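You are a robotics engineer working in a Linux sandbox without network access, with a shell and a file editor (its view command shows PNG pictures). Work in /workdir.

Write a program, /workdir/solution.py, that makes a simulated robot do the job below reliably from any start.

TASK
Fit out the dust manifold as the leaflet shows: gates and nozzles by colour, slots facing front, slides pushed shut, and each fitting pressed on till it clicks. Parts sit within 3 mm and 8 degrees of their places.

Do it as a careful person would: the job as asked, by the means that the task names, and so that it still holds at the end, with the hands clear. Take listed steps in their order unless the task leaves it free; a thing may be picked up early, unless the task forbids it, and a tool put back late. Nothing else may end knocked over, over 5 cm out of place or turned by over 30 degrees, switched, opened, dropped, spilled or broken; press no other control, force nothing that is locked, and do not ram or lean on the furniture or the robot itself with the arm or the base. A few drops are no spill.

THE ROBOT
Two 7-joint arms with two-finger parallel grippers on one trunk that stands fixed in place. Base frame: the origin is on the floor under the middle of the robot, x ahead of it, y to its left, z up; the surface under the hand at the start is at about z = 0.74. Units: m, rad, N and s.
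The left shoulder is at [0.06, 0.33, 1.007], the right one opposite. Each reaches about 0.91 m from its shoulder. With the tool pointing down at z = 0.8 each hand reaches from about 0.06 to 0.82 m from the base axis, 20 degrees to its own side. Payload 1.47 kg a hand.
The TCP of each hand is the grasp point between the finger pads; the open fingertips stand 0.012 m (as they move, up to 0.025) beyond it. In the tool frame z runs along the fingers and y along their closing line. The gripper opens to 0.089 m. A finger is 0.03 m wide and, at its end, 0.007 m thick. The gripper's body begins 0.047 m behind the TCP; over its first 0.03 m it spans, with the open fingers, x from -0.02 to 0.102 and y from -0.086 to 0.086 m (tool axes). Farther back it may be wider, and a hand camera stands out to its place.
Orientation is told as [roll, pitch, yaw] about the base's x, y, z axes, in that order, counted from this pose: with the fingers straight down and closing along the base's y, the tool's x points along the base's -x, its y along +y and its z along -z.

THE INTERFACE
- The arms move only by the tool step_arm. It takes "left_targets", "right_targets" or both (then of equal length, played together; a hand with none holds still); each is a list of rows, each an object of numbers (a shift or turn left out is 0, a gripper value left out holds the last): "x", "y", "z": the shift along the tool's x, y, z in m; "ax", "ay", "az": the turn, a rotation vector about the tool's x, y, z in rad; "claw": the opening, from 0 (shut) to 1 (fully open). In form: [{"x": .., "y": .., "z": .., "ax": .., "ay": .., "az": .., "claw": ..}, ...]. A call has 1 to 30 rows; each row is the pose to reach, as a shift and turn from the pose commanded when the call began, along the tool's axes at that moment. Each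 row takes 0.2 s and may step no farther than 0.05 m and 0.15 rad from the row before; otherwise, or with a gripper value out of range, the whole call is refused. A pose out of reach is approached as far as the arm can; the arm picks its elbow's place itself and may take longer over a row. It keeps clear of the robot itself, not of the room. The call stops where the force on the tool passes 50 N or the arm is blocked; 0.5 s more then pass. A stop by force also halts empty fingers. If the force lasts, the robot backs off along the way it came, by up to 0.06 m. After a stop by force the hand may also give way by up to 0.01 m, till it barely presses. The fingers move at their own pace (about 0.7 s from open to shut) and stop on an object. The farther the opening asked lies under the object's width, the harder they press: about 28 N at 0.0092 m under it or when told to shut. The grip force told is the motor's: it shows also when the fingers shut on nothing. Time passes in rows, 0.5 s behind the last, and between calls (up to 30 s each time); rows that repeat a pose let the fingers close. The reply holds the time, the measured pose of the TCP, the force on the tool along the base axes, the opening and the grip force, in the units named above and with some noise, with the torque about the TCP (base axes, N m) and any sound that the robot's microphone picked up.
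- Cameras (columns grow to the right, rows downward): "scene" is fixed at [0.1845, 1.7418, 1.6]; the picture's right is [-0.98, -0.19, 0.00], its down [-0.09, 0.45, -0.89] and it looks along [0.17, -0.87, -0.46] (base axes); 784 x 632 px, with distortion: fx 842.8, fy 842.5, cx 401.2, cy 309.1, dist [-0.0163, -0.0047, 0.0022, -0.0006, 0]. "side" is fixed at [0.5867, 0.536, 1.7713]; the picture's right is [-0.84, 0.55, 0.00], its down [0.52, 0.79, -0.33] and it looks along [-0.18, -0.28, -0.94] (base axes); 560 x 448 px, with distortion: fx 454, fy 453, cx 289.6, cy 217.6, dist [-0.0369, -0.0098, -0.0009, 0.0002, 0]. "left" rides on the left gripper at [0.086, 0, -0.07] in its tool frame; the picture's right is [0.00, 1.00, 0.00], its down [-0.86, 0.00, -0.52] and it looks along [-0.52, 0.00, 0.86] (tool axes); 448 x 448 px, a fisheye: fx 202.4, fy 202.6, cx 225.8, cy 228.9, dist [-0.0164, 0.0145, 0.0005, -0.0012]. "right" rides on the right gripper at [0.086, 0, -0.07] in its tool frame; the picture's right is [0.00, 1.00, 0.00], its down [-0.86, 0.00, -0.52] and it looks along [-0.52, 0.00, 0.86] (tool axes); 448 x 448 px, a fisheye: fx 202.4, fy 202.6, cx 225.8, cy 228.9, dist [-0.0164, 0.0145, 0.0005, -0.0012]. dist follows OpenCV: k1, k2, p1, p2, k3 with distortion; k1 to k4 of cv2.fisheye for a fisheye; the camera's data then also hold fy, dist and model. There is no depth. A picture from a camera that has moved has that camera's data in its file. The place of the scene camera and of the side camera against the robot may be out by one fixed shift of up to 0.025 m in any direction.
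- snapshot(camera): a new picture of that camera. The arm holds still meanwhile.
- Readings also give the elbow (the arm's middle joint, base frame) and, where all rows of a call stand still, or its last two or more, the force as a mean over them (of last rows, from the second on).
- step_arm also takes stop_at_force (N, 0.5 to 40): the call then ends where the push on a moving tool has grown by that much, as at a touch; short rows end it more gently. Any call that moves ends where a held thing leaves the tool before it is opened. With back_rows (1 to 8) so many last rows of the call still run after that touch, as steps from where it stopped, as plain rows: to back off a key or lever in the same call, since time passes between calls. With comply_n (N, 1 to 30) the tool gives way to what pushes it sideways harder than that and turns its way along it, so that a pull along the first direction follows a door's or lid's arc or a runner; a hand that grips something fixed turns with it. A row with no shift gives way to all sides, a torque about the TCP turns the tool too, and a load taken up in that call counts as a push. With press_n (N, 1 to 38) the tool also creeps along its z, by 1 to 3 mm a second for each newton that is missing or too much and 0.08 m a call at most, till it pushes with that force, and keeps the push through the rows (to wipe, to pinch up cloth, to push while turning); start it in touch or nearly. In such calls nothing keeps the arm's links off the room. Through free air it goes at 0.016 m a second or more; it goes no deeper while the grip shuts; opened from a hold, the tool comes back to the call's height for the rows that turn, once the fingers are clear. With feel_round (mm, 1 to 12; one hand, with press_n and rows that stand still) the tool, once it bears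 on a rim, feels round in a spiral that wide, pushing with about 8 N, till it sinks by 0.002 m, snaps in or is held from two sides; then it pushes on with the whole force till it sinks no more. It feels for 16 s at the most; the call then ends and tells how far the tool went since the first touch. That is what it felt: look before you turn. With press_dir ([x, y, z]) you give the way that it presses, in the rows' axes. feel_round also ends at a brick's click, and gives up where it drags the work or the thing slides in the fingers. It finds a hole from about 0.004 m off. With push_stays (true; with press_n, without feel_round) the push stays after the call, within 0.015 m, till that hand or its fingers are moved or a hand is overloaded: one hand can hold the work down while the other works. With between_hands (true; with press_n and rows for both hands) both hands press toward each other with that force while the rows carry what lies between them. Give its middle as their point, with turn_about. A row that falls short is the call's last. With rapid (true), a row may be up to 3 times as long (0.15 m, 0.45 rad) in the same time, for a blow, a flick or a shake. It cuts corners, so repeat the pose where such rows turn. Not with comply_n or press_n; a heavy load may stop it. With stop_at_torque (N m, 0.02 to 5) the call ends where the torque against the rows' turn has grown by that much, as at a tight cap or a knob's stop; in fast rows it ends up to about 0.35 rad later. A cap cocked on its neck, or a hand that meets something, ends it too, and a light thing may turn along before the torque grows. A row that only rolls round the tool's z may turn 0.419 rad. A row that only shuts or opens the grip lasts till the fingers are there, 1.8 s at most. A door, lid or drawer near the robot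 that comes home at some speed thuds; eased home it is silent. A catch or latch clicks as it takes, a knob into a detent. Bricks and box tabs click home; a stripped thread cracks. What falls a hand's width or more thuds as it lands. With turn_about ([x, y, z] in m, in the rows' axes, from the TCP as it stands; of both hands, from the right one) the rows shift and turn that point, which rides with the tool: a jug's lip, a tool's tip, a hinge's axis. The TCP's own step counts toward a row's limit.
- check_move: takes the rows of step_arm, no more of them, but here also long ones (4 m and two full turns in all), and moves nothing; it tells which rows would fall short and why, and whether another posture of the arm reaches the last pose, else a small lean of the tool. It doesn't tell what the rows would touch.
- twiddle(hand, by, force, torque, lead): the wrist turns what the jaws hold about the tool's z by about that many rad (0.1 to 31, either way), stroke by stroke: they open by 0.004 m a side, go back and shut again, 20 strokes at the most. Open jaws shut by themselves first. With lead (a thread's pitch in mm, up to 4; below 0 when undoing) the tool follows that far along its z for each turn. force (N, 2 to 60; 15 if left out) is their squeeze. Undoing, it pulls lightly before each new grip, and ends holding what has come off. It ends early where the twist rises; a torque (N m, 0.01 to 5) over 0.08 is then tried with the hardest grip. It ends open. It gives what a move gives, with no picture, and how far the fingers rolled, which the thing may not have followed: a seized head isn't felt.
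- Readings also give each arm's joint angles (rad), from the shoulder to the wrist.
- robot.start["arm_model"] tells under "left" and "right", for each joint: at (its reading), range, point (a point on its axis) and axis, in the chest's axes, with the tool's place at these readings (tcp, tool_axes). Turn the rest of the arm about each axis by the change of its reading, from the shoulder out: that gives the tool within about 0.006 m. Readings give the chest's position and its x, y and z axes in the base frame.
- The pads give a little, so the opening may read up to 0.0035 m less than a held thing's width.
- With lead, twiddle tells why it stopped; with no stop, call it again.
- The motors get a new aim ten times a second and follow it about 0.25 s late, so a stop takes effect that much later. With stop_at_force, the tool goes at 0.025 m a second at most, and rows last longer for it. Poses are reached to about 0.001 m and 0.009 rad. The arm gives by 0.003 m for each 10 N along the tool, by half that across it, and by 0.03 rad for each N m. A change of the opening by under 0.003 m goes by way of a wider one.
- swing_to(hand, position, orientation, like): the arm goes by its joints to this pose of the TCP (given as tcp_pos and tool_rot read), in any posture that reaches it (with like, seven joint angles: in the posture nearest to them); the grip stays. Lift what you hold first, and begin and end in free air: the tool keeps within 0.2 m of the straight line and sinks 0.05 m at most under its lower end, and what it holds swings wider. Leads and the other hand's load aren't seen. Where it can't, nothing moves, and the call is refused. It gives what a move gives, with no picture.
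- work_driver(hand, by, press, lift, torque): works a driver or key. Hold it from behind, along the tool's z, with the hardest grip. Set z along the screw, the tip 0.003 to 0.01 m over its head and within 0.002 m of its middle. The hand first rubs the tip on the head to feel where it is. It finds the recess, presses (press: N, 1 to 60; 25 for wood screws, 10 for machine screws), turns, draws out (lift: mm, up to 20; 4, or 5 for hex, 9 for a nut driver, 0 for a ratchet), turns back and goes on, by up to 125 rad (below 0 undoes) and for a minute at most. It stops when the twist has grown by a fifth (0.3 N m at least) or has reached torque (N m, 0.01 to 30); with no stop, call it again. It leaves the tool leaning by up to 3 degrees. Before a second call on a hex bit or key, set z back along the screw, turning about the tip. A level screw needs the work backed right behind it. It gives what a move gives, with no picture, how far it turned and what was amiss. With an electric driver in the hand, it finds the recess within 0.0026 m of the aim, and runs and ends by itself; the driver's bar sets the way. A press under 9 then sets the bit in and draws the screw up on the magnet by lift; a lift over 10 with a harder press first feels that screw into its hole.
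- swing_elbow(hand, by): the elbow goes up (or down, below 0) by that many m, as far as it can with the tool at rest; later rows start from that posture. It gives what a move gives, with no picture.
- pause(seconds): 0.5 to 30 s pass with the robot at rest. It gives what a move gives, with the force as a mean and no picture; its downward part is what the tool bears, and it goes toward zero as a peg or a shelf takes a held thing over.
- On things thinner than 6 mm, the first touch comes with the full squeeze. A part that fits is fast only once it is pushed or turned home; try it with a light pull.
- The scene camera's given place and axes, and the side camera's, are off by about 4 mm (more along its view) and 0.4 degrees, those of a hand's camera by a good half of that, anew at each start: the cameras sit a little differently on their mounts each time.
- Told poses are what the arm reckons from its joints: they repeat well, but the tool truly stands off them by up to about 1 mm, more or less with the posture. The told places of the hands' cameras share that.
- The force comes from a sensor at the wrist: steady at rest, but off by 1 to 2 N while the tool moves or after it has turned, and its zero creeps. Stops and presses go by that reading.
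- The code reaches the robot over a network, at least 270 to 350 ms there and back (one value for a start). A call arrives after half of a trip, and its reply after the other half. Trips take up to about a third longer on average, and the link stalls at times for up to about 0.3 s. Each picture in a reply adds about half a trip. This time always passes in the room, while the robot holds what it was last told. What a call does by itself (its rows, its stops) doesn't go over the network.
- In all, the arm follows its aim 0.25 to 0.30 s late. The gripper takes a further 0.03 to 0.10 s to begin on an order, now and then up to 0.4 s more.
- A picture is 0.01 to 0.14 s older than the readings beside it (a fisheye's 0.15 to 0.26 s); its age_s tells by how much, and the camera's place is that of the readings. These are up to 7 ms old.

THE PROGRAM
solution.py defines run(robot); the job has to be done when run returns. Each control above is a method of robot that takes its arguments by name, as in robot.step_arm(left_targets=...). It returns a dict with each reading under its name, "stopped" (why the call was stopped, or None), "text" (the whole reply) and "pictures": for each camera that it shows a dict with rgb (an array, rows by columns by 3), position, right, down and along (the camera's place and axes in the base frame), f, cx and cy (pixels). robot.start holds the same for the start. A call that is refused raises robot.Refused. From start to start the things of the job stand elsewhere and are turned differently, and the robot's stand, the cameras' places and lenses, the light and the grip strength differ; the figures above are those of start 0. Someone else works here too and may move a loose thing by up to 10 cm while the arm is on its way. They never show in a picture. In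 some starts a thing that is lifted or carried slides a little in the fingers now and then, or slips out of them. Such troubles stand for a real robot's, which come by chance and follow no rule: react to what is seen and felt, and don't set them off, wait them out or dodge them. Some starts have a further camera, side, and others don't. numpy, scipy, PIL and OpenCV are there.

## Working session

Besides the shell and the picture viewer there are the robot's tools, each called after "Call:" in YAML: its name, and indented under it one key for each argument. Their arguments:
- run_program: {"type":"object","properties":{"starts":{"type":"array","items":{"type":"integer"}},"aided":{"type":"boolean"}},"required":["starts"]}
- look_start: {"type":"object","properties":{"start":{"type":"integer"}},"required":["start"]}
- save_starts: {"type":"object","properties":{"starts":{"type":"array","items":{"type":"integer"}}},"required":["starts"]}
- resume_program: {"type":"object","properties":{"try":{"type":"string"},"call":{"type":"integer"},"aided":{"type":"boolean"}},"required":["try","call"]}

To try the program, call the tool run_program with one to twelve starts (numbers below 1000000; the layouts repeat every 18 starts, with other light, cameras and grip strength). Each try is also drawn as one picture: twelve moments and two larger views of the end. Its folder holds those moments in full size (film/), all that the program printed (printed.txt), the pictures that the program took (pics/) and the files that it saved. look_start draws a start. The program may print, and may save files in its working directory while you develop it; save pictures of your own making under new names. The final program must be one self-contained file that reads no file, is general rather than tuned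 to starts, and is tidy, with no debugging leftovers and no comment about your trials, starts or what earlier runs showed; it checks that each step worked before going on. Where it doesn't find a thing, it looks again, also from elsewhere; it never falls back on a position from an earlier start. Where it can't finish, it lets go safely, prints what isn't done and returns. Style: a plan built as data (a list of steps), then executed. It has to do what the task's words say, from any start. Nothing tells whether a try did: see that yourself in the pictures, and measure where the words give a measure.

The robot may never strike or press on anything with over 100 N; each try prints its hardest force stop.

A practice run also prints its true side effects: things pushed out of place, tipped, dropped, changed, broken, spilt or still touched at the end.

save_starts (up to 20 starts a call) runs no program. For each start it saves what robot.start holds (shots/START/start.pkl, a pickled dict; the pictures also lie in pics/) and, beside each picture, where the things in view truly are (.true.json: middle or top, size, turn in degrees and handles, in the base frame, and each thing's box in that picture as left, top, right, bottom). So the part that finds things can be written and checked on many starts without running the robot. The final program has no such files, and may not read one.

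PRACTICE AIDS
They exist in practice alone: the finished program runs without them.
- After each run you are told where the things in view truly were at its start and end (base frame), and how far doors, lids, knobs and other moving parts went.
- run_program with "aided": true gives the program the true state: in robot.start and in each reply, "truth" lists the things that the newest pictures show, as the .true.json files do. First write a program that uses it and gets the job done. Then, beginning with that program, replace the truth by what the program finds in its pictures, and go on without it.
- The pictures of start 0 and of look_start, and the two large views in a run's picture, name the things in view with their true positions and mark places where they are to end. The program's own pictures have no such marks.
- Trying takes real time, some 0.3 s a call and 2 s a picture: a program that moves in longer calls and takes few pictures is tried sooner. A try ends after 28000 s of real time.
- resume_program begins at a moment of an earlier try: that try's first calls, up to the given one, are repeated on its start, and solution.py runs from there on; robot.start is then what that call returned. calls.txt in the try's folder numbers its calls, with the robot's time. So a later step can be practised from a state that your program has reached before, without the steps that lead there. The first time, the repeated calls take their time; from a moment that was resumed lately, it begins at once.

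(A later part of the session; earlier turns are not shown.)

```bash
cd /workdir && cat src/a_base.py src/b_mesh.py src/c_shapes.py src/d_view.py
```

```text
"""Fits out the dust manifold: gates, slides, nozzles, end cap and hose cuff."""
import collections
import contextlib
import functools
import itertools

import cv2
import numpy as np
from scipy.ndimage import gaussian_filter1d, maximum_filter1d
from scipy.spatial import ConvexHull, cKDTree
from scipy.spatial.transform import Rotation

MM = 1e-3
DEG = np.pi / 180
X, Y, Z = np.eye(3)
inv = np.linalg.inv
norm = np.linalg.norm


# ---------------------------------------------------------------- poses

def pose(shift=(0, 0, 0), turn=(0, 0, 0)):
    """A 4x4 pose from a shift and a rotation vector."""
    T = np.eye(4)
    T[:3, :3] = Rotation.from_rotvec(turn).as_matrix()
    T[:3, 3] = shift
    return T


def rot(turn):
    return pose(turn=turn)


def apply(T, points):
    return np.asarray(points) @ T[:3, :3].T + T[:3, 3]


def moved(T, shift=(0, 0, 0), turn=(0, 0, 0)):
    """T shifted, and turned about its own origin, along the base axes."""
    out = pose(T[:3, 3] + shift, turn)
    out[:3, :3] = out[:3, :3] @ T[:3, :3]
    return out


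def between(A, B):
    """The shift and turn for which moved(A, shift, turn) is B."""
    return B[:3, 3] - A[:3, 3], Rotation.from_matrix(B[:3, :3] @ A[:3, :3].T).as_rotvec()


def unit(v):
    return v / (norm(v, axis=-1, keepdims=True) + 1e-12)


def wrap(angle):
    return (angle + np.pi) % (2 * np.pi) - np.pi


def heading(v):
    return np.arctan2(v[1], v[0])


def grid(x, y, z):
    return np.stack(np.broadcast_arrays(x, y, z), -1)


def backed(T, distance):
    """A tool pose drawn back along its fingers."""
    return T @ pose(-distance * Z)


DOWN = np.diag([-1.0, 1.0, -1.0, 1.0])


def tool_pose(reply, side):
    turn = Rotation.from_euler("xyz", reply[side + "_tool_rot"]).as_rotvec()
    return pose(reply[side + "_tcp_pos"], turn) @ DOWN

# ---------------------------------------------------------------- shapes

TABLE, RED, YELLOW, BLUE, GREEN, WHITE, BLACK, WOOD, VAGUE = range(9)
SHADED = 16                  # added to a material for the inside of a bore


class Shape:
    """A mesh of quads, each of one material, made of lofts."""

    def __init__(self, fine=True):
        self.sides, self.pitch = (48, 6.283) if fine else (16, 21)
        self.verts = np.zeros((0, 3))
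        self.quads = np.zeros((0, 4), int)
        self.edges = np.zeros((0, 4), int)   # two vertices, two faces
        self.paint = np.zeros(0, int)

    def loft(self, paint, profile, place=np.eye(4)):
        """Adds a solid from rings (z, size[, material from here on]) in mm.

        A size is a radius or the half sides of a rectangle. The profile
        runs upward on the outside and downward in a bore."""
        angles = np.arange(self.sides) * 2 * np.pi / self.sides
        circle = np.c_[np.cos(angles), np.sin(angles)]
        square = np.clip(np.arcsin(circle) * 4 / np.pi, -1, 1)
        rings, paints = [], []
        for z, size, *change in profile:
            ring = np.c_[(square if np.ndim(size) else circle) * size, np.full(self.sides, z)]
            if rings:
                last = rings[-1]
                n = max(1, int(np.ceil(norm(ring - last, axis=1).max() / self.pitch)))
                rings += [last + (ring - last) * i / n for i in range(1, n)]
                paints += [paint] * n
            rings.append(ring)
            paint = change[0] if change else paint
        v = len(self.verts) + np.arange(len(rings) * self.sides).reshape(-1, self.sides)
        f = len(self.quads) + np.arange(len(paints) * self.sides).reshape(-1, self.sides)
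        w = np.roll(v, -1, 1)

        def table(*columns):
            return np.stack(columns, -1).reshape(-1, 4)

        self.verts = np.vstack([self.verts, apply(place, np.vstack(rings) * MM)])
        self.quads = np.vstack([self.quads, table(v[:-1], w[:-1], w[1:], v[1:])])
        self.edges = np.vstack([self.edges, table(v[1:-1], w[1:-1], f[:-1], f[1:]),
                                table(v[:-1], v[1:], f, np.roll(f, 1, 1))])
        self.paint = np.r_[self.paint, np.repeat(paints, self.sides)]
        corners = self.verts[self.quads]
        self.centres = corners.mean(1)
        self.normals = unit(np.cross(corners[:, 2] - corners[:, 0], corners[:, 3] - corners[:, 1]))
        return self

    def box(self, paint, lo, hi, place=np.eye(4)):
        lo, hi = np.minimum(lo, hi), np.maximum(lo, hi)
        half, mid = (hi - lo)[:2] / 2, (hi + lo) / 2 * (MM, MM, 0)
        return self.loft(paint, [(lo[2], 0), (lo[2], half), (hi[2], half), (hi[2], 0)], place @ pose(mid))

    def cloud(self):
        """Points all over the surface, a few millimetres apart."""
        return self.verts[np.unique(np.round(self.verts / 0.0037), axis=0, return_index=True)[1]]

    def outline(self, eye):
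        """Ends of the edges that may bound a material as seen from eye, and their faces."""
        front = ((eye - self.centres) * self.normals).sum(1) > 0
        a, b, f, g = self.edges.T
        keep = (front[f] != front[g]) | (front[f] & (self.paint[f] != self.paint[g]))
        return self.verts[a[keep]], self.verts[b[keep]], np.where(front[f], f, g)[keep]


BENCH = 0.74                 # height of the table
PITCH = 95.3                 # between the ports, mm
PIPE = 42                    # height of the pipe's axis, mm


def manifold_shape():
    """The pipe lies along y, the red port toward +y; the front is -x."""
    def sleeve(a, b):
        return [(a, 26.5, WHITE), (a + 1.5, 28), (b - 1.5, 28), (b, 26.5, VAGUE)]

    profile = [(-152, 20), (-172, 20, GREEN), (-172, 21), (-170.5, 22.4), (-150, 22.4, VAGUE),
               *sleeve(-150, -139), (-139, 25, GREEN)]
    for y in (-PITCH, 0, PITCH):
        profile += [(y - 33, 25, VAGUE), *sleeve(y - 33, y + 33), (y + 33, 25, GREEN)]
    profile += [(139, 25, VAGUE), *sleeve(139, 150), (150, 22.4, GREEN), (170.5, 22.4), (172, 21),
                (172, 20, VAGUE), (152, 20)]
    shape = Shape().loft(VAGUE, profile, pose(PIPE * MM * Z, -90 * DEG * X))
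    for y, colour in ((-PITCH, BLUE), (0, YELLOW), (PITCH, RED)):
        shape.loft(WHITE, [(52, 24.5), (76, 24.5, colour), (76, 25), (88, 25), (88, 24.5, WHITE), (91.3, 24.5),
                           (92, 23.8), (92, 21.4), (91.2, 20.6, WHITE + SHADED), (76, 20.6, VAGUE), (70, 20.6),
                           (70, 0)], pose(y * MM * Y))
    for y in (-47, 47):
        shape.box(VAGUE, (-46, y - 10, 0), (46, y + 10, 28))
    return shape


def leaflet_shape():
    """The sheet leans back from its lower edge, toward +x, on a stand."""
    shape = Shape()
    for y in range(-210, 210, 105):
        shape.box(WHITE, (0, y, 0), (1, y + 105, 297), rot(27 * DEG * Y))
    return shape.box(VAGUE, (70, -200, 0), (193, 200, 110)).box(VAGUE, (10, -200, 0), (70, 200, 3))


@functools.lru_cache
def rest_shape(fine=True):
    """The rails run along x."""
    shape = Shape(fine)
    for y, size in ((-23.5, (6, 6.5)), (0, (3, 17)), (23.5, (6, 6.5))):
        shape.loft(VAGUE, [(-35, 0), (-35, size, WOOD), (35, size, VAGUE), (35, 0)],
                   pose((0, y * MM, size[0] * MM), 90 * DEG * Y))
    return shape


# The parts have their origin in the middle. All but the slide go on along their -z.

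def gate_shape(colour, fine=True):
    """The slot is in the face toward -x."""
    plate = (29, 28)
    return Shape(fine).loft(colour + SHADED, [
        (-25, 17.3), (-25, 18.7), (-23.5, 20), (-7, 20), (-7, plate), (7, plate, colour), (7, 20), (23.5, 20),
        (25, 18.7), (25, 17.3, colour + SHADED), (15, 17.3, VAGUE), (-25, 17.3)])


def slide_shape(fine=True):
    """The tab is at -x and points up."""
    return Shape(fine).box(BLACK, (-29.5, -22, -11), (-23.5, 22, 11)).box(WHITE, (-23.5, -22, -11), (29.5, 22, -9))


def nozzle_shape(colour, neck, top, fine=True):
    return Shape(fine).loft(colour + SHADED, [
        (14 - top, 20), (-top, 20, colour), (-top, 24), (18.5 - top, 24), (31 - top, neck), (top - 3, neck),
        (top, neck - 1.4), (top, neck - 3.4, colour + SHADED), (top - 10, neck - 3.4, VAGUE), (14 - top, 20)])


def cap_shape(fine=True):
    return Shape(fine).loft(VAGUE, [(9, 0), (9, 22.8), (-4, 22.8, WHITE + SHADED), (-14, 22.8, WHITE), (-14, 27),
                                    (11.5, 27), (13.7, 24), (13.7, 0)])


def cuff_shape(fine=True):
    return Shape(fine).loft(BLACK, [(-26, 23.5), (-26, 26.9), (-8, 26.9), (4, 27.6), (26, 27.5), (26, 20, VAGUE),
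                                    (-4, 20), (-4, 23.5), (-26, 23.5)])


def fingertip(gap):
    """How far the fingers reach beyond the TCP, in mm: they swing on links."""
    return np.sqrt(55 ** 2 - (gap * 500 - 9) ** 2) - 31.3


def hand_shape(gap, paint=VAGUE, margin=1.0):
    """The hand as its own camera sees it."""
    g, tip, m = gap * 500, fingertip(gap) + margin, margin
    shape = Shape()
    for k in (-1, 1):
        shape.box(paint, (-14.15 - m, k * (g + 0.05), tip - 30), (14.15 + m, k * (g + 1.6), tip - 0.2))
        shape.box(paint, (-15.5 - m, k * (g + 1.6), tip - 30), (15.5 + m, k * (g + 7.7 + m), tip))
    shape.sides = 16
    for k in (-1, 1):
        shape.box(VAGUE, (-16, k * g, tip - 45), (16, k * (g + 12), tip - 30))
        shape.box(VAGUE, (-11, k * (g + 7), tip - 45), (11, k * (g + 13), tip - 7))
        shape.box(VAGUE, (-19, k * (g + 2), -75), (19, k * (g + 38), tip - 36))
    return shape.box(VAGUE, (-38, -55, -110), (38, 55, -58))


@functools.lru_cache(64)
def hand_boxes(gap):
    """Corners of the boxes that the hand fills: fingers, knuckles, body, wrist and camera."""
    g, tip = gap * 500, fingertip(gap) + 1.5
    finger = np.array([[(-15.5, g, tip - 40), (15.5, g + 7.7, tip)], [(-11, g, tip - 40), (11, g + 13, tip - 8)],
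                       [(-17, g, -60), (17, g + 24, tip - 37)], [(-18, g, -90), (18, g + 42, tip - 48)]])
    rest = [[(-20, -45, -80), (20, 45, -47)], [(-40, -54, -160), (40, 54, -60)], [(-60, -60, -300), (60, 60, -150)],
            [(60, -24, -100), (104, 24, -48)], [(30, -12, -160), (90, 12, -80)]]
    return np.sort(np.concatenate([finger, finger * (1, -1, 1), rest]), axis=1) * MM



# ---------------------------------------------------------------- pictures

# Typical colours of the materials, as log ratios to the table's.
TINTS = np.zeros((2 * SHADED, 3))
TINTS[:VAGUE] = np.log(np.array([
    (140, 105, 85), (165, 42, 36), (195, 150, 25), (42, 72, 145), (52, 128, 102),
    (205, 198, 195), (44, 41, 40), (200, 175, 152)]) / (140, 105, 85))
TINTS[SHADED:] = TINTS[:SHADED] - 0.6
# Two axes of hue and a subdued one of brightness, so that shadows count for little.
FEATURES = np.array([(1, -1, 0), (0.5, 0.5, -1), (0.1, 0.1, 0.1)]).T
# How well a pixel's label (column) bears out a material (row).
ALIKE = np.eye(2 * SHADED, VAGUE + 1, dtype=np.float32)
ALIKE[WHITE, WOOD] = ALIKE[WOOD, WHITE] = 0.8
ALIKE[WHITE, BLACK] = ALIKE[BLACK, WHITE] = ALIKE[BLACK, WOOD] = 0.4
ALIKE[WOOD, BLACK] = 0.28
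ALIKE[VAGUE:] = 0.85
FIELD = 1.04                 # usable angle off a hand camera's axis


class View:
    """A hand camera's picture, with the camera's pose T and the hand in it."""

    def __init__(self, picture, T, hand):
        self.picture, self.rgb, self.T, self.hand = picture, picture["rgb"].astype(np.float32), T, hand
        self.focal = np.array([picture["f"], picture["fy"]])
        self.centre = np.array([picture["cx"], picture["cy"]])
        self.dist = np.r_[np.asarray(picture["dist"])[::-1], 1]
        self.pixels = np.dstack(np.indices(self.rgb.shape[:2])[::-1])

    @property
    def eye(self):
        return self.T[:3, 3]

    def project(self, points):
        q = (points - self.eye) @ self.T[:3, :3]
        r = np.hypot(q[..., 0], q[..., 1]) + 1e-12
        angle = np.minimum(np.arctan2(r, q[..., 2]), 1.6)
        return q[..., :2] * (angle * np.polyval(self.dist, angle ** 2) / r)[..., None] * self.focal + self.centre

    def rays(self, pixels):
        q = (pixels - self.centre) / self.focal
        angles = np.linspace(0, 1.6, 400)
        angle = np.interp(norm(q, axis=-1, keepdims=True), angles * np.polyval(self.dist, angles ** 2), angles)
        return np.concatenate([unit(q) * np.sin(angle), np.cos(angle)], -1) @ self.T[:3, :3].T

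    def on_level(self, pixels, z):
        rays = self.rays(pixels)
        return self.eye + rays * (z - self.eye[2]) / np.minimum(rays[..., 2:], -1e-3)

    def shows(self, pixels):
        return norm((pixels - self.centre) / self.focal, axis=-1) < FIELD

    def free(self):
        """The pixels that the hand does not cover."""
        hand = Drawing(self, []).covers(self.hand, self.pixels)
        hand |= np.maximum.accumulate(hand & (self.pixels[..., 1] > self.centre[1] + 0.4 * self.focal[1]))
        return self.shows(self.pixels) & (cv2.dilate(np.uint8(hand), disc(3)) == 0)

    def labels(self):
        """The material of each pixel, judged against the colour of the table around it."""
        seen = np.log(cv2.GaussianBlur(self.rgb, (0, 0), 0.7) + 2) @ FEATURES
        brown = (self.shows(self.pixels) & (self.rays(self.pixels)[..., 2] < -0.55)
                 & (abs(seen[..., :2] - (0.33, 0.45)) < (0.2, 0.33)).all(2) & (self.rgb.max(2) > 45))
        if brown.sum() < 500:
            return np.full(brown.shape, VAGUE)
        seen -= np.median(seen[brown], 0)
        bare = (norm(seen[..., :2], axis=2) < 0.08) * 1.0
        red, yellow, light = np.moveaxis(seen, 2, 0)
        light = light - cv2.blur(light * bare, (81, 81)) / (cv2.blur(bare, (81, 81)) + 0.02)
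        grey = -red - yellow
        rules = {RED: red > 0.33, YELLOW: yellow > 0.35, BLUE: yellow < np.minimum(1.15 * red, -0.56),
                 GREEN: red < -0.42, BLACK: light < np.minimum(grey - 0.36, 0), WHITE: grey > 0.4, WOOD: grey > 0.14}
        return np.select(list(rules.values()), list(rules), TABLE)


def lookup(image, pixels):
    u, v = np.moveaxis(np.round(pixels).astype(int), -1, 0)
    return image[v.clip(0, image.shape[0] - 1), u.clip(0, image.shape[1] - 1)]


def fill(image, corners, depth, values):
    """Paints quads from the farthest to the nearest."""
    order = np.argsort(-depth)
    for quad, value in zip(np.round(corners[order] * 16).astype(np.int32), values[order].tolist()):
        cv2.fillConvexPoly(image, quad, value, cv2.LINE_8, 4)
    return image


class Drawing:
    """What a view should show of some bodies and of the hand, all over or just around those in focus."""

    def __init__(self, view, bodies, focus=()):
        self.bodies = list(dict.fromkeys([*bodies, view.hand]))
        faces = [body.faces(view) for body in self.bodies]
        corners, depth, paint = map(np.concatenate, zip(*faces))
        owner = np.repeat(np.arange(len(faces)), [len(f[0]) for f in faces])
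        self.paint, self.owner, self.depth = np.r_[paint, TABLE], np.r_[owner, -1], np.r_[depth, 9.0]
        wanted = np.arange(len(depth))
        if focus:
            box = np.concatenate([body.faces(view)[0][:, 0] for body in focus])
            wanted = wanted[((corners[:, 0] > box.min(0, initial=1e4) - 40)
                             & (corners[:, 0] < box.max(0, initial=-1e4) + 40)).all(1)]
        self.image = fill(np.full(np.multiply(view.rgb.shape[:2], 2), -1, np.int32),
                          2 * corners[wanted], depth[wanted], wanted)

    def face(self, pixels):
        return lookup(self.image, 2 * pixels)

    def covers(self, body, pixels):
        return self.owner[self.face(pixels)] == self.bodies.index(body)


class Body:
    def __init__(self, shape, T=np.eye(4)):
        self.shape, self.T = shape, T
        self.drawn = None, None

    @property
    def place(self):
        return self.T[:3, 3]

    @property
    def found(self):
        return self.place[2] > BENCH / 2

    def faces(self, view):
        """Corner pixels, distance and material of the quads that face the camera."""
        key = self.T.tobytes() + view.T.tobytes()
        if key != self.drawn[0]:
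            shape = self.shape
            to_eye = apply(inv(self.T), view.eye) - shape.centres
            pixels = view.project(apply(self.T, shape.verts))
            near = norm((pixels - view.centre) / view.focal, axis=1) < FIELD + 0.25
            keep = near[shape.quads].all(1) & ((to_eye * shape.normals).sum(1) > 0)
            self.drawn = key, (pixels[shape.quads[keep]], norm(to_eye[keep], axis=1), shape.paint[keep])
        return self.drawn[1]


class Outline:
    """Points of a body where a view should show one material meeting another."""

    def __init__(self, view, body, drawing):
        self.view, self.body = view, body
        eye = apply(inv(body.T), view.eye)
        a, b, face = body.shape.outline(eye)
        a, b, face = np.r_[a, b], np.r_[b, a], np.r_[face, face]
        self.points = 0.75 * a + 0.25 * b
        self.along = unit(b - a)
        out = np.cross(self.along, self.points - eye)
        self.along *= np.sign(((self.points - body.shape.centres[face]) * out).sum(1))[:, None]
        at, _, normal = self.in_picture()
        probes = at + normal * np.array([-2.2, -0.9, 0.9, 2.2])[:, None, None]
        seen, own = drawing.paint[drawing.face(probes)], body.shape.paint[face]
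        ahead = norm(self.points - eye, axis=1) - drawing.depth[drawing.face(probes[1:3])].min(0)
        keep = (view.shows(at) & drawing.covers(body, probes[1]) & (ahead < 0.012)
                & (seen[0] == own) & (seen[1] == own) & (seen[2] != own) & (seen[3] == seen[2])
                & (own != VAGUE) & (seen[2] != VAGUE))
        length = norm(view.project(apply(body.T, a)) - view.project(apply(body.T, b)), axis=1) / 2
        self.points, self.along, self.length = self.points[keep], self.along[keep], length[keep].clip(0, 4)
        self.step = ((TINTS[seen[2]] - TINTS[own]) @ FEATURES)[keep]

    def pixels(self, points):
        return self.view.project(apply(self.body.T, points))

    def in_picture(self):
        """Pixels, tangents and outward normals."""
        at = self.pixels(self.points)
        tangent = unit(self.pixels(self.points + 1e-4 * self.along) - at)
        return at, tangent, tangent[:, ::-1] * (1, -1)

    def match(self, radius):
        """How far out along its normal each edge is found, and how clearly (0 to 1)."""
        at, tangent, normal = self.in_picture()
        s = np.arange(-radius - 3, radius + 3.1, 0.5)
        grid = (at[:, None, None] + normal[:, None, None] * s[:, None, None]
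                + tangent[:, None, None] * np.array([-1.2, 0, 1.2])[:, None])
        grid = grid.reshape(len(at), -1, 2).astype(np.float32)
        cut = cv2.remap(self.view.rgb, grid, None, cv2.INTER_CUBIC).reshape(len(at), len(s), 3, 3).mean(2).clip(0)

        def slope(values):
            return 2 * gaussian_filter1d(values, 1.6, axis=1, order=1, mode="nearest")

        change = slope(cut) / (gaussian_filter1d(cut, 6, axis=1, mode="nearest") + 6)
        fit = (change @ FEATURES * self.step[:, None]).sum(2) / (self.step ** 2).sum(1)[:, None]
        peak = (fit > np.roll(fit, 1, 1)) & (fit >= np.roll(fit, -1, 1)) & (abs(s) <= radius + 1)
        score = peak * np.minimum(fit, 0.25) * np.exp(-0.5 * (s / (radius + 1)) ** 2)
        i, j = np.arange(len(at)), score.argmax(1)
        clear = np.clip((fit[i, j] - 0.03) / 0.08, 0, 1) * (score[i, j] > 0)
        # Blur mixes light linearly, so the exact place comes from linear colours.
        steep = slope((cut / 255) ** 2.2)
        steep = (steep * unit(steep[i, j])[:, None]).sum(2)
        j = np.where(abs(s - s[j, None]) <= 2, steep, -1).argmax(1).clip(1, len(s) - 2)
        a, b, c = steep[i, j - 1], steep[i, j], steep[i, j + 1]
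        offset = s[j] + np.clip(0.25 * (a - c) / np.minimum(a - 2 * b + c, -1e-9), -0.5, 0.5)
        return offset, clear * (b >= a) * (b >= c)



def adjust(sights, count, arrange, others=(), radii=(6, 3, 2)):
    """Finds the numbers for which outlines lie on the edges in the pictures.

    sights holds pairs of a view and the bodies in it. arrange sets the poses
    from count numbers, each likely within 1 of 0. Returns the share of the
    outlines that lies on edges."""
    x, quality = np.zeros(count), 0
    for radius in radii:
        outlines = []
        for view, bodies in sights:
            drawing = Drawing(view, [*bodies, *others], bodies)
            outlines += [o for o in (Outline(view, body, drawing) for body in bodies) if len(o.points) > 2]
        if not outlines:
            return 0
        at, _, normal, offset, clear, length, share = map(np.concatenate, zip(*(
            (*o.in_picture(), *o.match(radius), o.length, o.length / (o.length.sum() + 150)) for o in outlines)))
        J = np.zeros((count, len(at)))
        for row, nudge in zip(J, 1e-3 * np.eye(count)):
            arrange(x + nudge)
            row[:] = ((np.vstack([o.pixels(o.points) for o in outlines]) - at) * normal).sum(1) / 1e-3
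        # Errors along an outline go together: a long one counts for little more than a short one.
        weight = 200 * clear * share / (1 + (3 * offset / radius) ** 2)
        x = x + np.linalg.solve(np.eye(count) + J * weight @ J.T, J @ (weight * offset) - x)
        arrange(x)
        quality = np.average(clear / (1 + offset ** 2), weights=length)
    return quality


def refine(views, group, freedom, others=(), radii=(6, 3, 2)):
    """Fits bodies as one to the views. Each row of freedom is a likely shift and turn of the first body."""
    start = group[0].T
    places = [inv(start) @ body.T for body in group]

    def arrange(x):
        for body, place in zip(group, places):
            body.T = moved(start, *(x @ freedom).reshape(2, 3)) @ place

    return adjust([(view, group) for view in views], len(freedom), arrange, others, radii)


def play(shift, turn, frame=np.eye(4)):
    """A freedom for refine: so many mm and degrees along and about a frame's axes."""
    return np.diag(np.r_[np.multiply(shift, MM), np.multiply(turn, DEG)]) @ np.kron(np.eye(2), frame[:3, :3].T)


def agreement(view, bodies, others):
    """How well the colours bear out the bodies where they are, and what share of them is in sight."""
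    points = np.vstack([view.project(apply(body.T, body.shape.cloud)) for body in bodies])
    lo, hi = (points.min(0) - 10).clip(0).astype(int), (points.max(0) + 10).clip(0).astype(int)
    window = np.s_[lo[1]:hi[1], lo[0]:hi[0]]
    if not view.shows(points).any():
        return 0, 0
    drawing, pixels, labels = Drawing(view, [*bodies, *others], bodies), view.pixels[window], view.labels[window]
    face, shown = drawing.face(pixels), view.shows(pixels)
    paint, own = drawing.paint[face], np.isin(drawing.owner[face], range(len(bodies))).astype(np.uint8)
    inside = (cv2.erode(own, disc(1)) > 0) & shown
    around = (cv2.dilate(own, disc(9)) > cv2.dilate(own, disc(2))) & shown & (paint == TABLE)
    spill = np.isin(labels[around], paint[inside]).sum()
    seen = view.shows(points) & np.isin(drawing.owner[drawing.face(points)], range(-1, len(bodies)))
    return ALIKE[paint[inside], labels[inside]].sum() / (inside.sum() + spill + 1), seen.mean()


def disc(radius):
    return cv2.getStructuringElement(cv2.MORPH_ELLIPSE, (2 * radius + 1,) * 2)
```

```bash
cd /workdir && cat src/e1_parts.py src/e2_world.py
```

```text
# ---------------------------------------------------------------- parts

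FLAT, CRADLED, ASKEW = range(3)      # a part lies on the table, on its rest, or leans on something


def clearance(points, T, boxes):
    """The distance from boxes in the frame T to the nearest of the points, 0.03 at most."""
    lo, hi = boxes[:, :1], boxes[:, 1:]
    points = (points - T[:3, 3]) @ T[:3, :3]
    points = points[((points > lo.min(0) - 0.03) & (points < hi.max(0) + 0.03)).all(1)]
    gaps = np.maximum(np.maximum(lo - points, points - hi), 0)
    return np.sqrt(np.einsum("ijk,ijk->ij", gaps, gaps).min(initial=0.03 ** 2))


def headroom(poses, boxes):
    """The height of the boxes' lowest corner over the table, for each pose."""
    up = poses[..., None, 2, :3]
    return np.minimum(up * boxes[:, 0], up * boxes[:, 1]).sum(-1).min(-1) + poses[..., 2, 3] - BENCH


def lift_over(points, T, boxes):
    """How far boxes in the frame T must rise to be over all the points beneath and within them."""
    points = points[norm(points[:, :2] - T[:2, 3], axis=1) < 0.35]
    ends = ((points - T[:3, 3]) @ T[:3, :3] - boxes[:, :, None]) / (T[2, :3] + 1e-9)
    enter, leave = ends.min(1).max(-1), ends.max(1).min(-1)
    return leave[enter < leave].max(initial=-np.inf)


class Part(Body):
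    """A loose part, with what is known of it."""

    lies = [0 * Y]               # turns (degrees) in which it can lie, the usual one first
    spins = np.array([rot(k * 15 * DEG * Z) for k in range(24)])     # turns that make no difference
    twins = [np.eye(4)]          # turns that keep its outline but not its use
    flips = [np.eye(4)]          # turns that keep its whole look but not its use
    leeway = 2.5 * MM            # how far the fingers' gap may be off its width
    holds = []                   # closing axis, width (mm), point between the pads (mm), and a cost
    way = -Z                     # along which it goes on
    depth = 18 * MM              # how far it goes on
    sway = 25 * DEG              # how far it may turn in the fingers and still be fitted
    short = 0                    # how far before its seat the fingers let go
    standoff = (-0.07, 0, 0.033)     # from its seat to where the camera sees both it and the seat
    rest = None                  # the cradle that it may lie on

    def __init__(self, name, make, base, seat):
        super().__init__(make(), seat)
        self.name, self.sketch, self.base, self.seat = name, make(fine=False), base, seat
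        self.colours = [c for c in np.unique(self.shape.paint) if c < VAGUE]
        self.symmetries = np.concatenate([self.spins @ flip @ twin for flip in self.flips for twin in self.twins])
        self.known = self.fitted = self.handled = self.fell = False
        self.support = FLAT
        self.views = []          # in which it has been seen since it was last touched
        self.misses = 0          # how often it has been looked for in vain since then
        self.echoes = 0          # how often it has turned up again in the same pose
        self.range = np.inf      # from how near it was last measured
        self.votes = np.zeros(len(self.twins))
        self.width = 0           # between the fingers

    @property
    def goal(self):
        return self.base.T @ self.seat

    @property
    def release(self):
        return self.goal @ pose(-self.short * self.way)

    @property
    def bar(self):
        """The score that a match has to reach; it drops as no better one turns up."""
        return 0.7 - 0.025 * min(self.misses, 4)

    def touch(self):
        """Notes that a hand has moved it."""
        self.handled, self.support, self.views, self.misses, self.echoes = True, FLAT, [], 0, 0

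    def lying(self, lie):
        """Its pose on the table in one of its lies."""
        T = rot(lie * DEG)
        return moved(T, (BENCH - apply(T, self.shape.verts)[:, 2].min()) * Z)

    def looks_alike(self, A, B):
        """Whether it has much the same outline in two poses."""
        return norm((A - B)[:, 3]) < 0.02 and norm(A @ self.symmetries - B, axis=(1, 2)).min() < 0.6

    def tips(self, lie):
        """Degrees off a lie from which it settles into that lie."""
        return 0, -22, 22

    def grasps(self):
        """Tool poses in the part's frame, their widths and their costs."""
        found = []
        for (axis, width, point, cost), side, tilt, across, inset in itertools.product(
                self.holds, (1, -1), range(0, 360, 10), (0, -9, 9), (12, 8, 5)):
            G = (pose(np.multiply(point, MM), tilt * DEG * axis) @ rot((heading(side * axis) - 90 * DEG) * Z)
                 @ DOWN @ pose((across * MM, 0, (inset - fingertip(width * MM)) * MM)))
            if clearance(self.shape.cloud[::2], G, hand_boxes((width + 8) * MM)) > 3 * MM:
                found.append((G, width * MM, cost + self.blind(G) + abs(across) / 30 + (12 - inset) ** 2 / 100))
        return [np.array(column) for column in zip(*found)]

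    def blind(self, G):
        """The cost of a grasp from which the hand's camera cannot guide the part."""
        return 0

    def clarity(self, eye):
        """From 0 to 1: how well the mark that tells it from its twins shows from eye (its frame, mm)."""
        return 0

    def mark(self, eye, brightness):
        """Above 0 where the mark is there, below 0 where it is not."""
        return 0

    def vote(self, view, others):
        """Weighs the twins by a view, and turns to the likeliest."""
        drawing = Drawing(view, [self, *others], [self])

        def brightness(points):
            """Mean log brightness along each row of points, as far as they are in sight."""
            pixels = view.project(apply(T, points * MM))
            seen = (view.shows(pixels) & drawing.covers(self, pixels)).mean(0) > 0.7
            value = np.log(cv2.remap(view.rgb.sum(2), pixels.astype(np.float32), None, cv2.INTER_LINEAR) + 6)
            return value[:, seen].mean(1) if seen.mean() > 0.5 else np.full(len(points), np.nan)

        for k, twin in enumerate(self.twins):
            T = self.T @ twin
            eye = apply(inv(T), view.eye) / MM
            if self.clarity(eye) > 0:
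                self.votes[k] += self.clarity(eye) * np.clip(np.nan_to_num(self.mark(eye, brightness)), -1, 1)
        best = self.votes.argmax()
        self.T, self.votes = self.T @ self.twins[best], np.roll(self.votes, -best)

    @property
    def sure(self):
        """Whether its mark has been seen, and in one place only."""
        return len(self.twins) == 1 or self.votes[0] > max(0.25, self.votes[1:].max() + 0.7)


class Gate(Part):
    lies = [0 * Y, 66 * Y, 90 * Y]
    spins = np.array([np.eye(4)])
    twins = [rot(k * 90 * DEG * Z) for k in range(4)]
    flips = [np.eye(4), rot(np.pi * X)]
    leeway = 1.2 * MM
    holds = [(Y, 56, (0, 0, 0), 0), (X, 58, (0, 0, 0), 0.3)]

    def __init__(self, name, colour, manifold, y):
        super().__init__(name, functools.partial(gate_shape, colour), manifold, pose((0, y * MM, 99 * MM)))

    def clarity(self, eye):
        eye = eye + 29 * X
        slot_in_pixels = -808 * eye[0] / norm(eye[::2]) / norm(eye)
        return np.clip((slot_in_pixels - 1.5) / 0.6, 0, 1)

    def mark(self, eye, brightness):
        """The slot is a narrow dark line across the face."""
        row = brightness(grid(-29, np.linspace(-18, 18, 19), np.linspace(-7, 7, 29)[:, None] * np.sign(eye[2])))
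        foot, below, line, above = (row[i:i + 6] for i in (1, 6, 12, 19))
        return ((np.minimum(below, above) - line - np.maximum(foot - below, 0)).max() - 0.08) / 0.06


class Slide(Part):
    lies = [0 * Y, -90 * Y, 160 * Y, 90 * X, -90 * X]
    spins = np.array([np.eye(4)])
    holds = [(Y, 44, (-27.5, 0, 1.5), 0), (Y, 44, (-2, 0, -10), 3), (Y, 44, (15, 0, -10), 3),
             (X, 6, (-26.5, 0, 6), 3), (X, 6, (-26.5, 14, 5), 3), (X, 6, (-26.5, -14, 5), 3)]
    way, depth, sway, short, standoff = X, 53 * MM, 6 * DEG, 19 * MM, (-0.085, 0, 0.035)

    def __init__(self, name, gate):
        super().__init__(name, slide_shape, gate, pose((-5.5 * MM, 0, 9.5 * MM)))

    def tips(self, lie):
        return super().tips(lie) if lie.any() else (0, -22, -40, 22, 45, 68)

    def blind(self, G):
        return 2.5 * (G[0, 0] > 0.01)


class Nozzle(Part):
    def __init__(self, name, colour, gate, neck, height):
        top = height / 2
        super().__init__(name, functools.partial(nozzle_shape, colour, neck, top), gate, pose((7 + top) * MM * Z))
        self.lies = [0 * Y, (90 + np.arctan2(24 - neck, height - 21.5) / DEG) * Y, 180 * Y]
        self.holds = [(Y, 48, (0, 0, 14 - top), 0), (Y, 2 * neck, (0, 0, top - 8), 1.2)]


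class EndPiece(Part):
    lies = [90 * Y, 0 * Y]
    twins = [np.eye(4), rot(np.pi * X)]
    depth = 22 * MM

    def __init__(self, name, make, manifold, y):
        seat = pose((0, y * MM, PIPE * MM), np.sign(y) * 90 * DEG * Z) @ rot(90 * DEG * Y)
        super().__init__(name, make, manifold, seat)
        self.standoff = (0, np.sign(y) * 0.04, 0.01)
        self.rest = Body(rest_shape())

    def lying(self, lie):
        return pose((BENCH + 27 * MM) * Z, lie * DEG) if lie.any() else super().lying(lie)

    def tips(self, lie):
        return (0,)

    @property
    def on_end(self):
        return abs(self.T[2, 2]) > 0.7

    @staticmethod
    def rings(radii, z):
        angles = np.linspace(0, 6, 24)
        return grid(np.outer(radii, np.cos(angles)), np.outer(radii, np.sin(angles)), z)

    @staticmethod
    def rest_under(T):
        return pose((*T[:2, 3], BENCH), heading(T[:3, 2]) * Z)


class Cap(EndPiece):
    holds = [(Y, 54, (0, 0, 6), 0), (Y, 54, (0, 0, -4), 0.3)]

    def clarity(self, eye):
        return np.clip((abs(unit(eye)[2]) - 0.15) / 0.15, 0, 1)

    def mark(self, eye, brightness):
        """The mouth is much darker than the side or, lit from above, than its rim; the closed end is not."""
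        end, row = np.sign(eye[2]), np.linspace(-10, 10, 7)
        if self.on_end:
            rings = brightness(self.rings(range(17, 27), 14 * end))
            return end * (0.1 - rings[6:].max() + rings[:5].min()) / 0.08
        angles = heading(eye) + np.linspace(-0.7, 0.7, 7)
        side = brightness(grid(26 * np.cos(angles), 26 * np.sin(angles), row[:, None]))
        return end * (0.85 - side.mean() + brightness(grid(row, row[:, None], 14 * end)).mean()) / 0.4


class Cuff(EndPiece):
    holds = [(Y, 54, (0, 0, 3), 0), (Y, 54, (0, 0, -12), 0.3), (Y, 54, (0, 0, 12), 0.3)]

    def clarity(self, eye):
        along = unit(eye)[2]
        sight = (0.2 - abs(abs(along) - 0.67)) / 0.08 if self.on_end else (0.55 - abs(along - 0.15)) / 0.3
        return np.clip(sight, 0, 1) * (norm(eye) < 260)

    def mark(self, eye, brightness):
        """The socket has the thinner wall, and a dark seam runs round where it ends, short of the middle."""
        if self.on_end:
            bore, wall, rim = brightness(self.rings((16, 21, 24.5), 26 * np.sign(eye[2])))
            return np.sign(eye[2]) * (wall - 0.47 * bore - 0.53 * rim) / 0.25
        angles = heading(eye) + np.linspace(-0.7, 0.7, 31)
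        row = brightness(grid(25.5 * np.cos(angles), 25.5 * np.sin(angles), np.linspace(-14, 14, 57)[:, None]))
        dip = gaussian_filter1d(row, 5, mode="nearest") - row
        return (dip[18:25].max() - dip[32:39].max()) / 0.05


def make_parts(manifold):
    parts = [Cap("end cap", cap_shape, manifold, 164.3), Cuff("hose cuff", cuff_shape, manifold, -176)]
    for name, colour, y, neck, height in (("red", RED, PITCH, 14, 58), ("yellow", YELLOW, 0, 17, 54),
                                          ("blue", BLUE, -PITCH, 19, 50)):
        gate = Gate(f"{name} gate", colour, manifold, y)
        parts += [gate, Slide(f"{name} gate's slide", gate), Nozzle(f"{name} nozzle", colour, gate, neck, height)]
    return {part.name: part for part in parts}


# ---------------------------------------------------------------- the bench as it is known

CRADLE = 6 * MM              # how much higher an end piece lies on its rest
ON_TABLE = play((5, 5, 0), (0, 0, 10))
ANYHOW = play((6, 6, 6), (15, 15, 15))
Find = collections.namedtuple("Find", "score T support")


def sweep(views, probes, lo, hi):
    """The pose on the table (x, y and yaw from lo to hi) that best puts points on their materials."""
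    random = np.random.default_rng(0)
    tries = random.uniform(lo, hi, (12000, 3))
    for spread in (0.02, 0.01, 0.005, 0.002, 0):
        turns = Rotation.from_rotvec(tries[:, 2:] * Z).as_matrix()
        score = 0
        for material, points in probes:
            points = points @ turns.transpose(0, 2, 1) + (tries * (1, 1, 0) + BENCH * Z)[:, None]
            hits, count = 0, 0.4 * points.shape[1]
            for view in views:
                pixels = view.project(points)
                free = lookup(view.free, pixels)
                hits, count = hits + (free & (lookup(view.labels, pixels) == material)).sum(1), count + free.sum(1)
            score = score + hits / count / len(probes)
        best = tries[np.argsort(-score)[:30]]
        tries = np.repeat(best, 50, 0) + random.normal(size=(1500, 3)) * (spread, spread, 4 * spread)
    return pose((*best[0, :2], BENCH), best[0, 2] * Z), score.max()


class World:
    def __init__(self):
        self.manifold, self.leaflet = Body(manifold_shape()), Body(leaflet_shape())
        self.parts = make_parts(self.manifold)
        self.surveyed = None         # the manifold's pose by all survey pictures
        self.places = []             # where parts have been seen to lie
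        self.looks = []              # where the middles of past pictures met the table

    def bodies(self, but=(), missing=False):
        """All that has been found; on request also missing parts, where they last were."""
        parts = self.parts.values()
        bodies = [self.manifold, self.leaflet, *(p for p in parts if p.known or (missing and not p.handled)),
                  *(p.rest for p in parts if p.rest)]
        return [body for body in bodies if body not in but and body.found]

    def obstacles(self, but=()):
        return np.vstack([np.zeros((0, 3)), *(apply(b.T, b.shape.cloud) for b in self.bodies(but, missing=True))])

    def neighbours(self, part):
        """The part itself, then the loose parts close to it."""
        near = {other: norm(other.place - part.place) for other in self.parts.values() if other.known and not other.fitted}
        return sorted((other for other in near if near[other] < 0.1), key=near.get)

    def unseen(self, point):
        return min([0.25, *(norm(point - look) for look in self.looks)])

    def free_places(self, part):
        """Two places on the table with room to put a part down."""
        places = np.array([(a + b) / 2 for a, b in itertools.combinations_with_replacement(self.places, 2)])
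        room = cKDTree(self.obstacles([part])[:, :2]).query(places)[0]
        away = 0.15 * norm(places - np.mean(self.places, 0), axis=1) + 0.05 * norm(places - part.place[:2], axis=1)
        places = places[np.argsort(away - np.minimum(room, 0.1))]
        return [places[0], *places[norm(places - places[0], axis=1) > 0.12][:1]]

    # ---- fixed things

    def find_manifold(self, views):
        shape = self.manifold.shape
        top = (shape.normals[:, 2] > 0.6) & (shape.centres[:, 2] > PIPE * MM)
        green, white = (shape.centres[top & (shape.paint == c)] for c in (GREEN, WHITE))
        probes = [(GREEN, green[::7]), (GREEN, green[3::7]), (WHITE, white[::23]),
                  (TABLE, grid(-0.06, np.linspace(-0.17, 0.17, 8), 0))]
        body = Body(shape, sweep(views, probes, (0.3, -0.5, -0.6), (0.95, 0.5, 0.6))[0])
        quality = refine(views, [body], play((8, 8, 0), (0, 0, 4)), radii=(6, 4, 3, 2))
        log("manifold", body.place * 1e3, heading(body.T[:, 0]) / DEG, quality)
        if quality > 0.42:
            self.surveyed = self.manifold.T = body.T

    def find_leaflet(self, views):
        y, up = np.linspace(-0.2, 0.2, 11), np.array([0.008, 0.05, 0.1])[:, None]
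        sheet = grid(0.51 * up, y, up).reshape(-1, 3)
        beside = grid(0.51 * up, np.array([-0.24, -0.22, 0.22, 0.24]), up).reshape(-1, 3)
        x, middle = self.manifold.place[:2]
        T, score = sweep(views, [(WHITE, sheet), (TABLE, np.r_[beside, grid(-0.008, y, 0)])],
                         (x + 0.03, middle - 0.35, -0.5), (x + 0.3, middle + 0.35, 0.5))
        if score > 0.4:
            self.leaflet.T = T
            refine(views, [self.leaflet], play((15, 15, 0), (0, 0, 5)), [self.manifold], (8, 5, 3))
        log("leaflet", apply(self.leaflet.T, 0.0965 * X) * 1e3, heading(self.leaflet.T[:, 0]) / DEG, score)

    def sight_manifold(self, view):
        """Shifts the manifold, with all that is on it, to where this view has it: arms err a little."""
        group = [self.manifold, *(part for part in self.parts.values() if part.fitted)]
        back = self.surveyed @ inv(self.manifold.T)
        for body in group:
            body.T = back @ body.T
        refine([view], group, play((0.8, 0.8, 0.4), (0.05, 0.05, 0.15)), self.bodies(group), (4, 2, 2))
        log(" manifold off", between(self.surveyed, self.manifold.T)[0] * 1e3)

    # ---- loose parts

    def observe(self, view, focus=None):
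        """Checks the loose parts against a view, and looks in it for those that are missing."""
        self.looks.append(view.on_level(view.centre, BENCH)[:2])
        loose = [part for part in self.parts.values() if not part.fitted]
        for part in loose:
            if part.known:
                self.track(view, part, part is focus)
        missing = [part for part in loose if not part.known]
        while missing:
            finds = {part: self.spot(view, part) for part in missing}
            missing, claimed = [], []
            for part, find in sorted(finds.items(), key=lambda item: -item[1].score):
                if find.score < part.bar - 0.02:
                    part.views = []
                elif any(norm(find.T[:3, 3] - place) < 0.04 for place in claimed):
                    missing.append(part)
                else:
                    log("found", part.name, find.score, find.T[:3, 3] * 1e3, find.T[2, :3], find.support)
                    claimed.append(find.T[:3, 3])
                    self.accept(view, part, find)
                    if not part.handled:
                        self.places.append(part.place[:2])

    def accept(self, view, part, find):
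        T = min(find.T @ part.symmetries, key=lambda option: norm(option - part.T))
        if norm(between(part.T, T)[0]) > 0.008 or not part.looks_alike(part.T, T):
            part.votes[:], part.echoes = 0, 0
        elif not part.known:
            part.echoes += 1
        part.T, part.known, part.support, part.range = T, True, find.support, norm(T[:3, 3] - view.eye)
        part.views = [*part.views[-1:], view] if part.handled else []
        if find.support == CRADLED:
            part.rest.T = part.rest_under(T)
        part.vote(view, self.bodies([part]))

    def judge(self, views, part, T, freedom, support=FLAT, radii=(6, 4, 2, 2)):
        """Fits a part to some views from the pose T on."""
        group, others = [Body(part.shape, T)], self.bodies([part])
        if support == CRADLED:
            group, others = [*group, Body(part.rest.shape, part.rest_under(T))], self.bodies([part, part.rest])
        quality = refine(views, group, freedom, others, radii)
        return Find((quality + np.mean([agreement(view, group, others)[0] for view in views])) / 2, group[0].T, support)

    def settle(self, view, part, T, support):
        """Fits a loose part from the pose T on, in the ways in which it can rest there."""
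        views, finds = [*part.views, view], [Find(0, T, support)]
        if support != ASKEW:
            find = self.judge(views, part, T, ON_TABLE, support)
            raised = apply(find.T, part.shape.verts)[:, 2].min() > BENCH + CRADLE / 2
            on_rest = support == CRADLED or bool(part.rest) and norm((find.T - part.rest.T)[:2, 3]) < 0.035
            finds.append(find._replace(score=find.score - 0.2 * (raised != on_rest)))
        if part.fell:
            find = self.judge(views, part, finds[-1].T, ANYHOW, ASKEW, (8, 6, 4, 3, 2))
            points = apply(find.T, part.shape.cloud)
            if points[:, 2].min() > BENCH - 0.005 and cKDTree(points).query(self.obstacles([part]))[0].min() < 0.008:
                finds.append(find._replace(score=find.score - 0.06))
        return max(finds, key=lambda find: find.score)

    def track(self, view, part, closely):
        sight = part.place - view.eye
        if norm(sight) > 0.45 or unit(sight)[2] > -0.5:
            return
        group = [part, part.rest] if part.support == CRADLED else [part]
        score, seen = agreement(view, group, self.bodies(group))
        if seen < (0.2 if closely else 0.8):
            return
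        unsure = not part.sure and norm(sight) < 0.3
        if score < (0.3 if part.fell else 0.5):
            part.known = False
        elif closely or unsure or norm(sight) < 0.8 * part.range:
            find = self.settle(view, part, part.T, part.support)
            if closely:
                log(" see", part.name, find.score, between(part.T, find.T)[0] * 1e3, between(part.T, find.T)[1][2] / DEG, find.support)
            part.known = find.score > part.bar + (-0.06 if find.support == ASKEW else 0.02)
            part.misses += closely and not part.known
            if part.known:
                self.accept(view, part, find)
        part.known |= closely and part.echoes > 1      # a glossy face may mirror the table from here
        if not part.known:
            log("lost", part.name, score)

    def spot(self, view, part):
        """The part's best match in a view."""
        guesses = self.guesses(view, part, list(self.lying_poses(part)))
        likely = [Find(agreement(view, [Body(part.shape, T)], self.bodies([part]))[0], T, support)
                  for T, support in self.likely_poses(part)]
        guesses += [find[1:] for find in sorted(likely, key=lambda find: -find.score)[:4] if find.score > 0.5]
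        finds = [Find(0, part.T, FLAT)]
        for guess in guesses:
            find = self.settle(view, part, *guess)
            usual = find.support == CRADLED if part.rest else find.T[2, 2] > 0.99
            finds.append(find._replace(score=find.score - (0 if usual else 0.02 if part.handled else 0.1)))
        if part.fell and max(find.score for find in finds) < 0.8:
            finds += [self.settle(view, part, *guess) for guess in self.guesses(view, part, list(self.odd_poses(part)), 12)]
        return max(finds, key=lambda find: find.score)

    def guesses(self, view, part, poses, count=5):
        """Those few of the poses, shifted into place, whose silhouettes best cover a patch of the part's colours."""
        colours = part.colours + [WOOD] * (WHITE in part.colours or bool(part.rest))
        drawing = Drawing(view, self.bodies([part] if part.handled else [part, part.rest]))
        face = drawing.face(view.pixels)
        paint, taken = drawing.paint[face], (drawing.owner[face] >= 0) | ~view.free
        hidden = ~view.free | (drawing.covers(self.leaflet, view.pixels) if self.leaflet.found else False)
        explained = cv2.dilate(np.uint8(taken & (ALIKE[paint, view.labels] > 0.3)), disc(2)) > 0
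        labels = np.where(hidden | explained, TABLE, view.labels)
        patches = np.uint8(np.isin(labels, colours))
        open_ground = np.float32(~(taken | explained) | (patches > 0))
        _, _, stats, middles = cv2.connectedComponentsWithStats(cv2.morphologyEx(patches, cv2.MORPH_OPEN, disc(2)))
        finds = []
        for (left, top, width, height, area), middle in zip(stats[1:], middles[1:]):
            sight = view.on_level(middle, BENCH + 0.02) - view.eye
            scale = view.focal[0] / norm(sight)
            if norm(sight) > 0.5 or unit(sight)[2] > -0.55 or not 6e-4 < area / scale ** 2 < 14e-3:
                continue
            half = int(0.06 * scale)
            window = grid(np.arange(left - half, left + width + half),
                          np.arange(top - half, top + height + half)[:, None], 0)[..., :2]
            seen, ground, patch = (lookup(image, window) for image in (labels, open_ground, np.float32(patches)))
            for T, support in poses:
                T = moved(T, view.on_level(middle, T[2, 3]) - T[:3, 3])
                template = self.silhouette(view, part, T, support, half)
                mask = np.float32(template > 0)
                hits = sum(cv2.matchTemplate(ALIKE[c][seen] * ground, np.float32(template == c), cv2.TM_CCORR)
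                           for c in np.unique(template[template > 0]))
                size = (cv2.matchTemplate(0.5 + 0.5 * ground, mask, cv2.TM_CCORR)
                        + cv2.matchTemplate(patch, cv2.dilate(mask, disc(half // 5)) - mask, cv2.TM_CCORR))
                _, score, _, (u, v) = cv2.minMaxLoc(hits / (size + 1))
                place = view.on_level(np.array([left + u, top + v]), T[2, 3])
                finds.append(Find(score, moved(T, place - T[:3, 3]), support))
        finds.sort(key=lambda find: -find.score)
        chosen = []
        for score, T, support in finds:
            if score > max(0.6, finds[0].score - 0.12 - 0.08 * part.fell) and len(chosen) < count and not any(
                    support == s and part.looks_alike(T, other) for other, s in chosen):
                chosen.append((T, support))
        return chosen

    @staticmethod
    def lying_poses(part):
        for lie in part.lies:
            T = part.lying(lie)
            upright = abs(T[2, 2]) > 0.99
            period = 15 if upright and len(part.spins) > 1 else 360 // len(part.twins) if lie is part.lies[0] else 360
            for yaw in range(0, period, 15):
                yield moved(T, turn=yaw * DEG * Z), FLAT
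                if part.rest and not upright and not part.handled:
                    yield moved(T, CRADLE * Z, yaw * DEG * Z), CRADLED

    @staticmethod
    def likely_poses(part):
        """Where it last was, and anywhere along its rest."""
        if part.found:
            yield part.T, part.support
        if part.handled and part.rest and part.rest.found:
            for x, lie in itertools.product(np.linspace(-0.03, 0.03, 7), part.lies):
                yield part.rest.T @ pose((x, 0, CRADLE - BENCH)) @ part.lying(lie), FLAT if lie.any() else ASKEW

    @staticmethod
    def odd_poses(part):
        """Poses turned any way, most of them touching the table."""
        turns = Rotation.random(600, np.random.default_rng(0)).as_rotvec()
        for turn, height in zip(turns, itertools.cycle((0, 0, 0.01, 0.04, 0, 0.08))):
            yield pose((BENCH + height - apply(rot(turn), part.shape.cloud)[:, 2].min()) * Z, turn), ASKEW

    @staticmethod
    def silhouette(view, part, T, support, half):
        bodies = [Body(part.sketch, T)]
        if support == CRADLED:
            bodies.append(Body(rest_shape(fine=False), part.rest_under(T)))
        corners, depth, paint = map(np.concatenate, zip(*(body.faces(view) for body in bodies)))
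        return fill(np.zeros((2 * half + 1,) * 2, np.uint8), corners - view.project(T[:3, 3]) + half,
                    depth, paint.clip(0, VAGUE))
```

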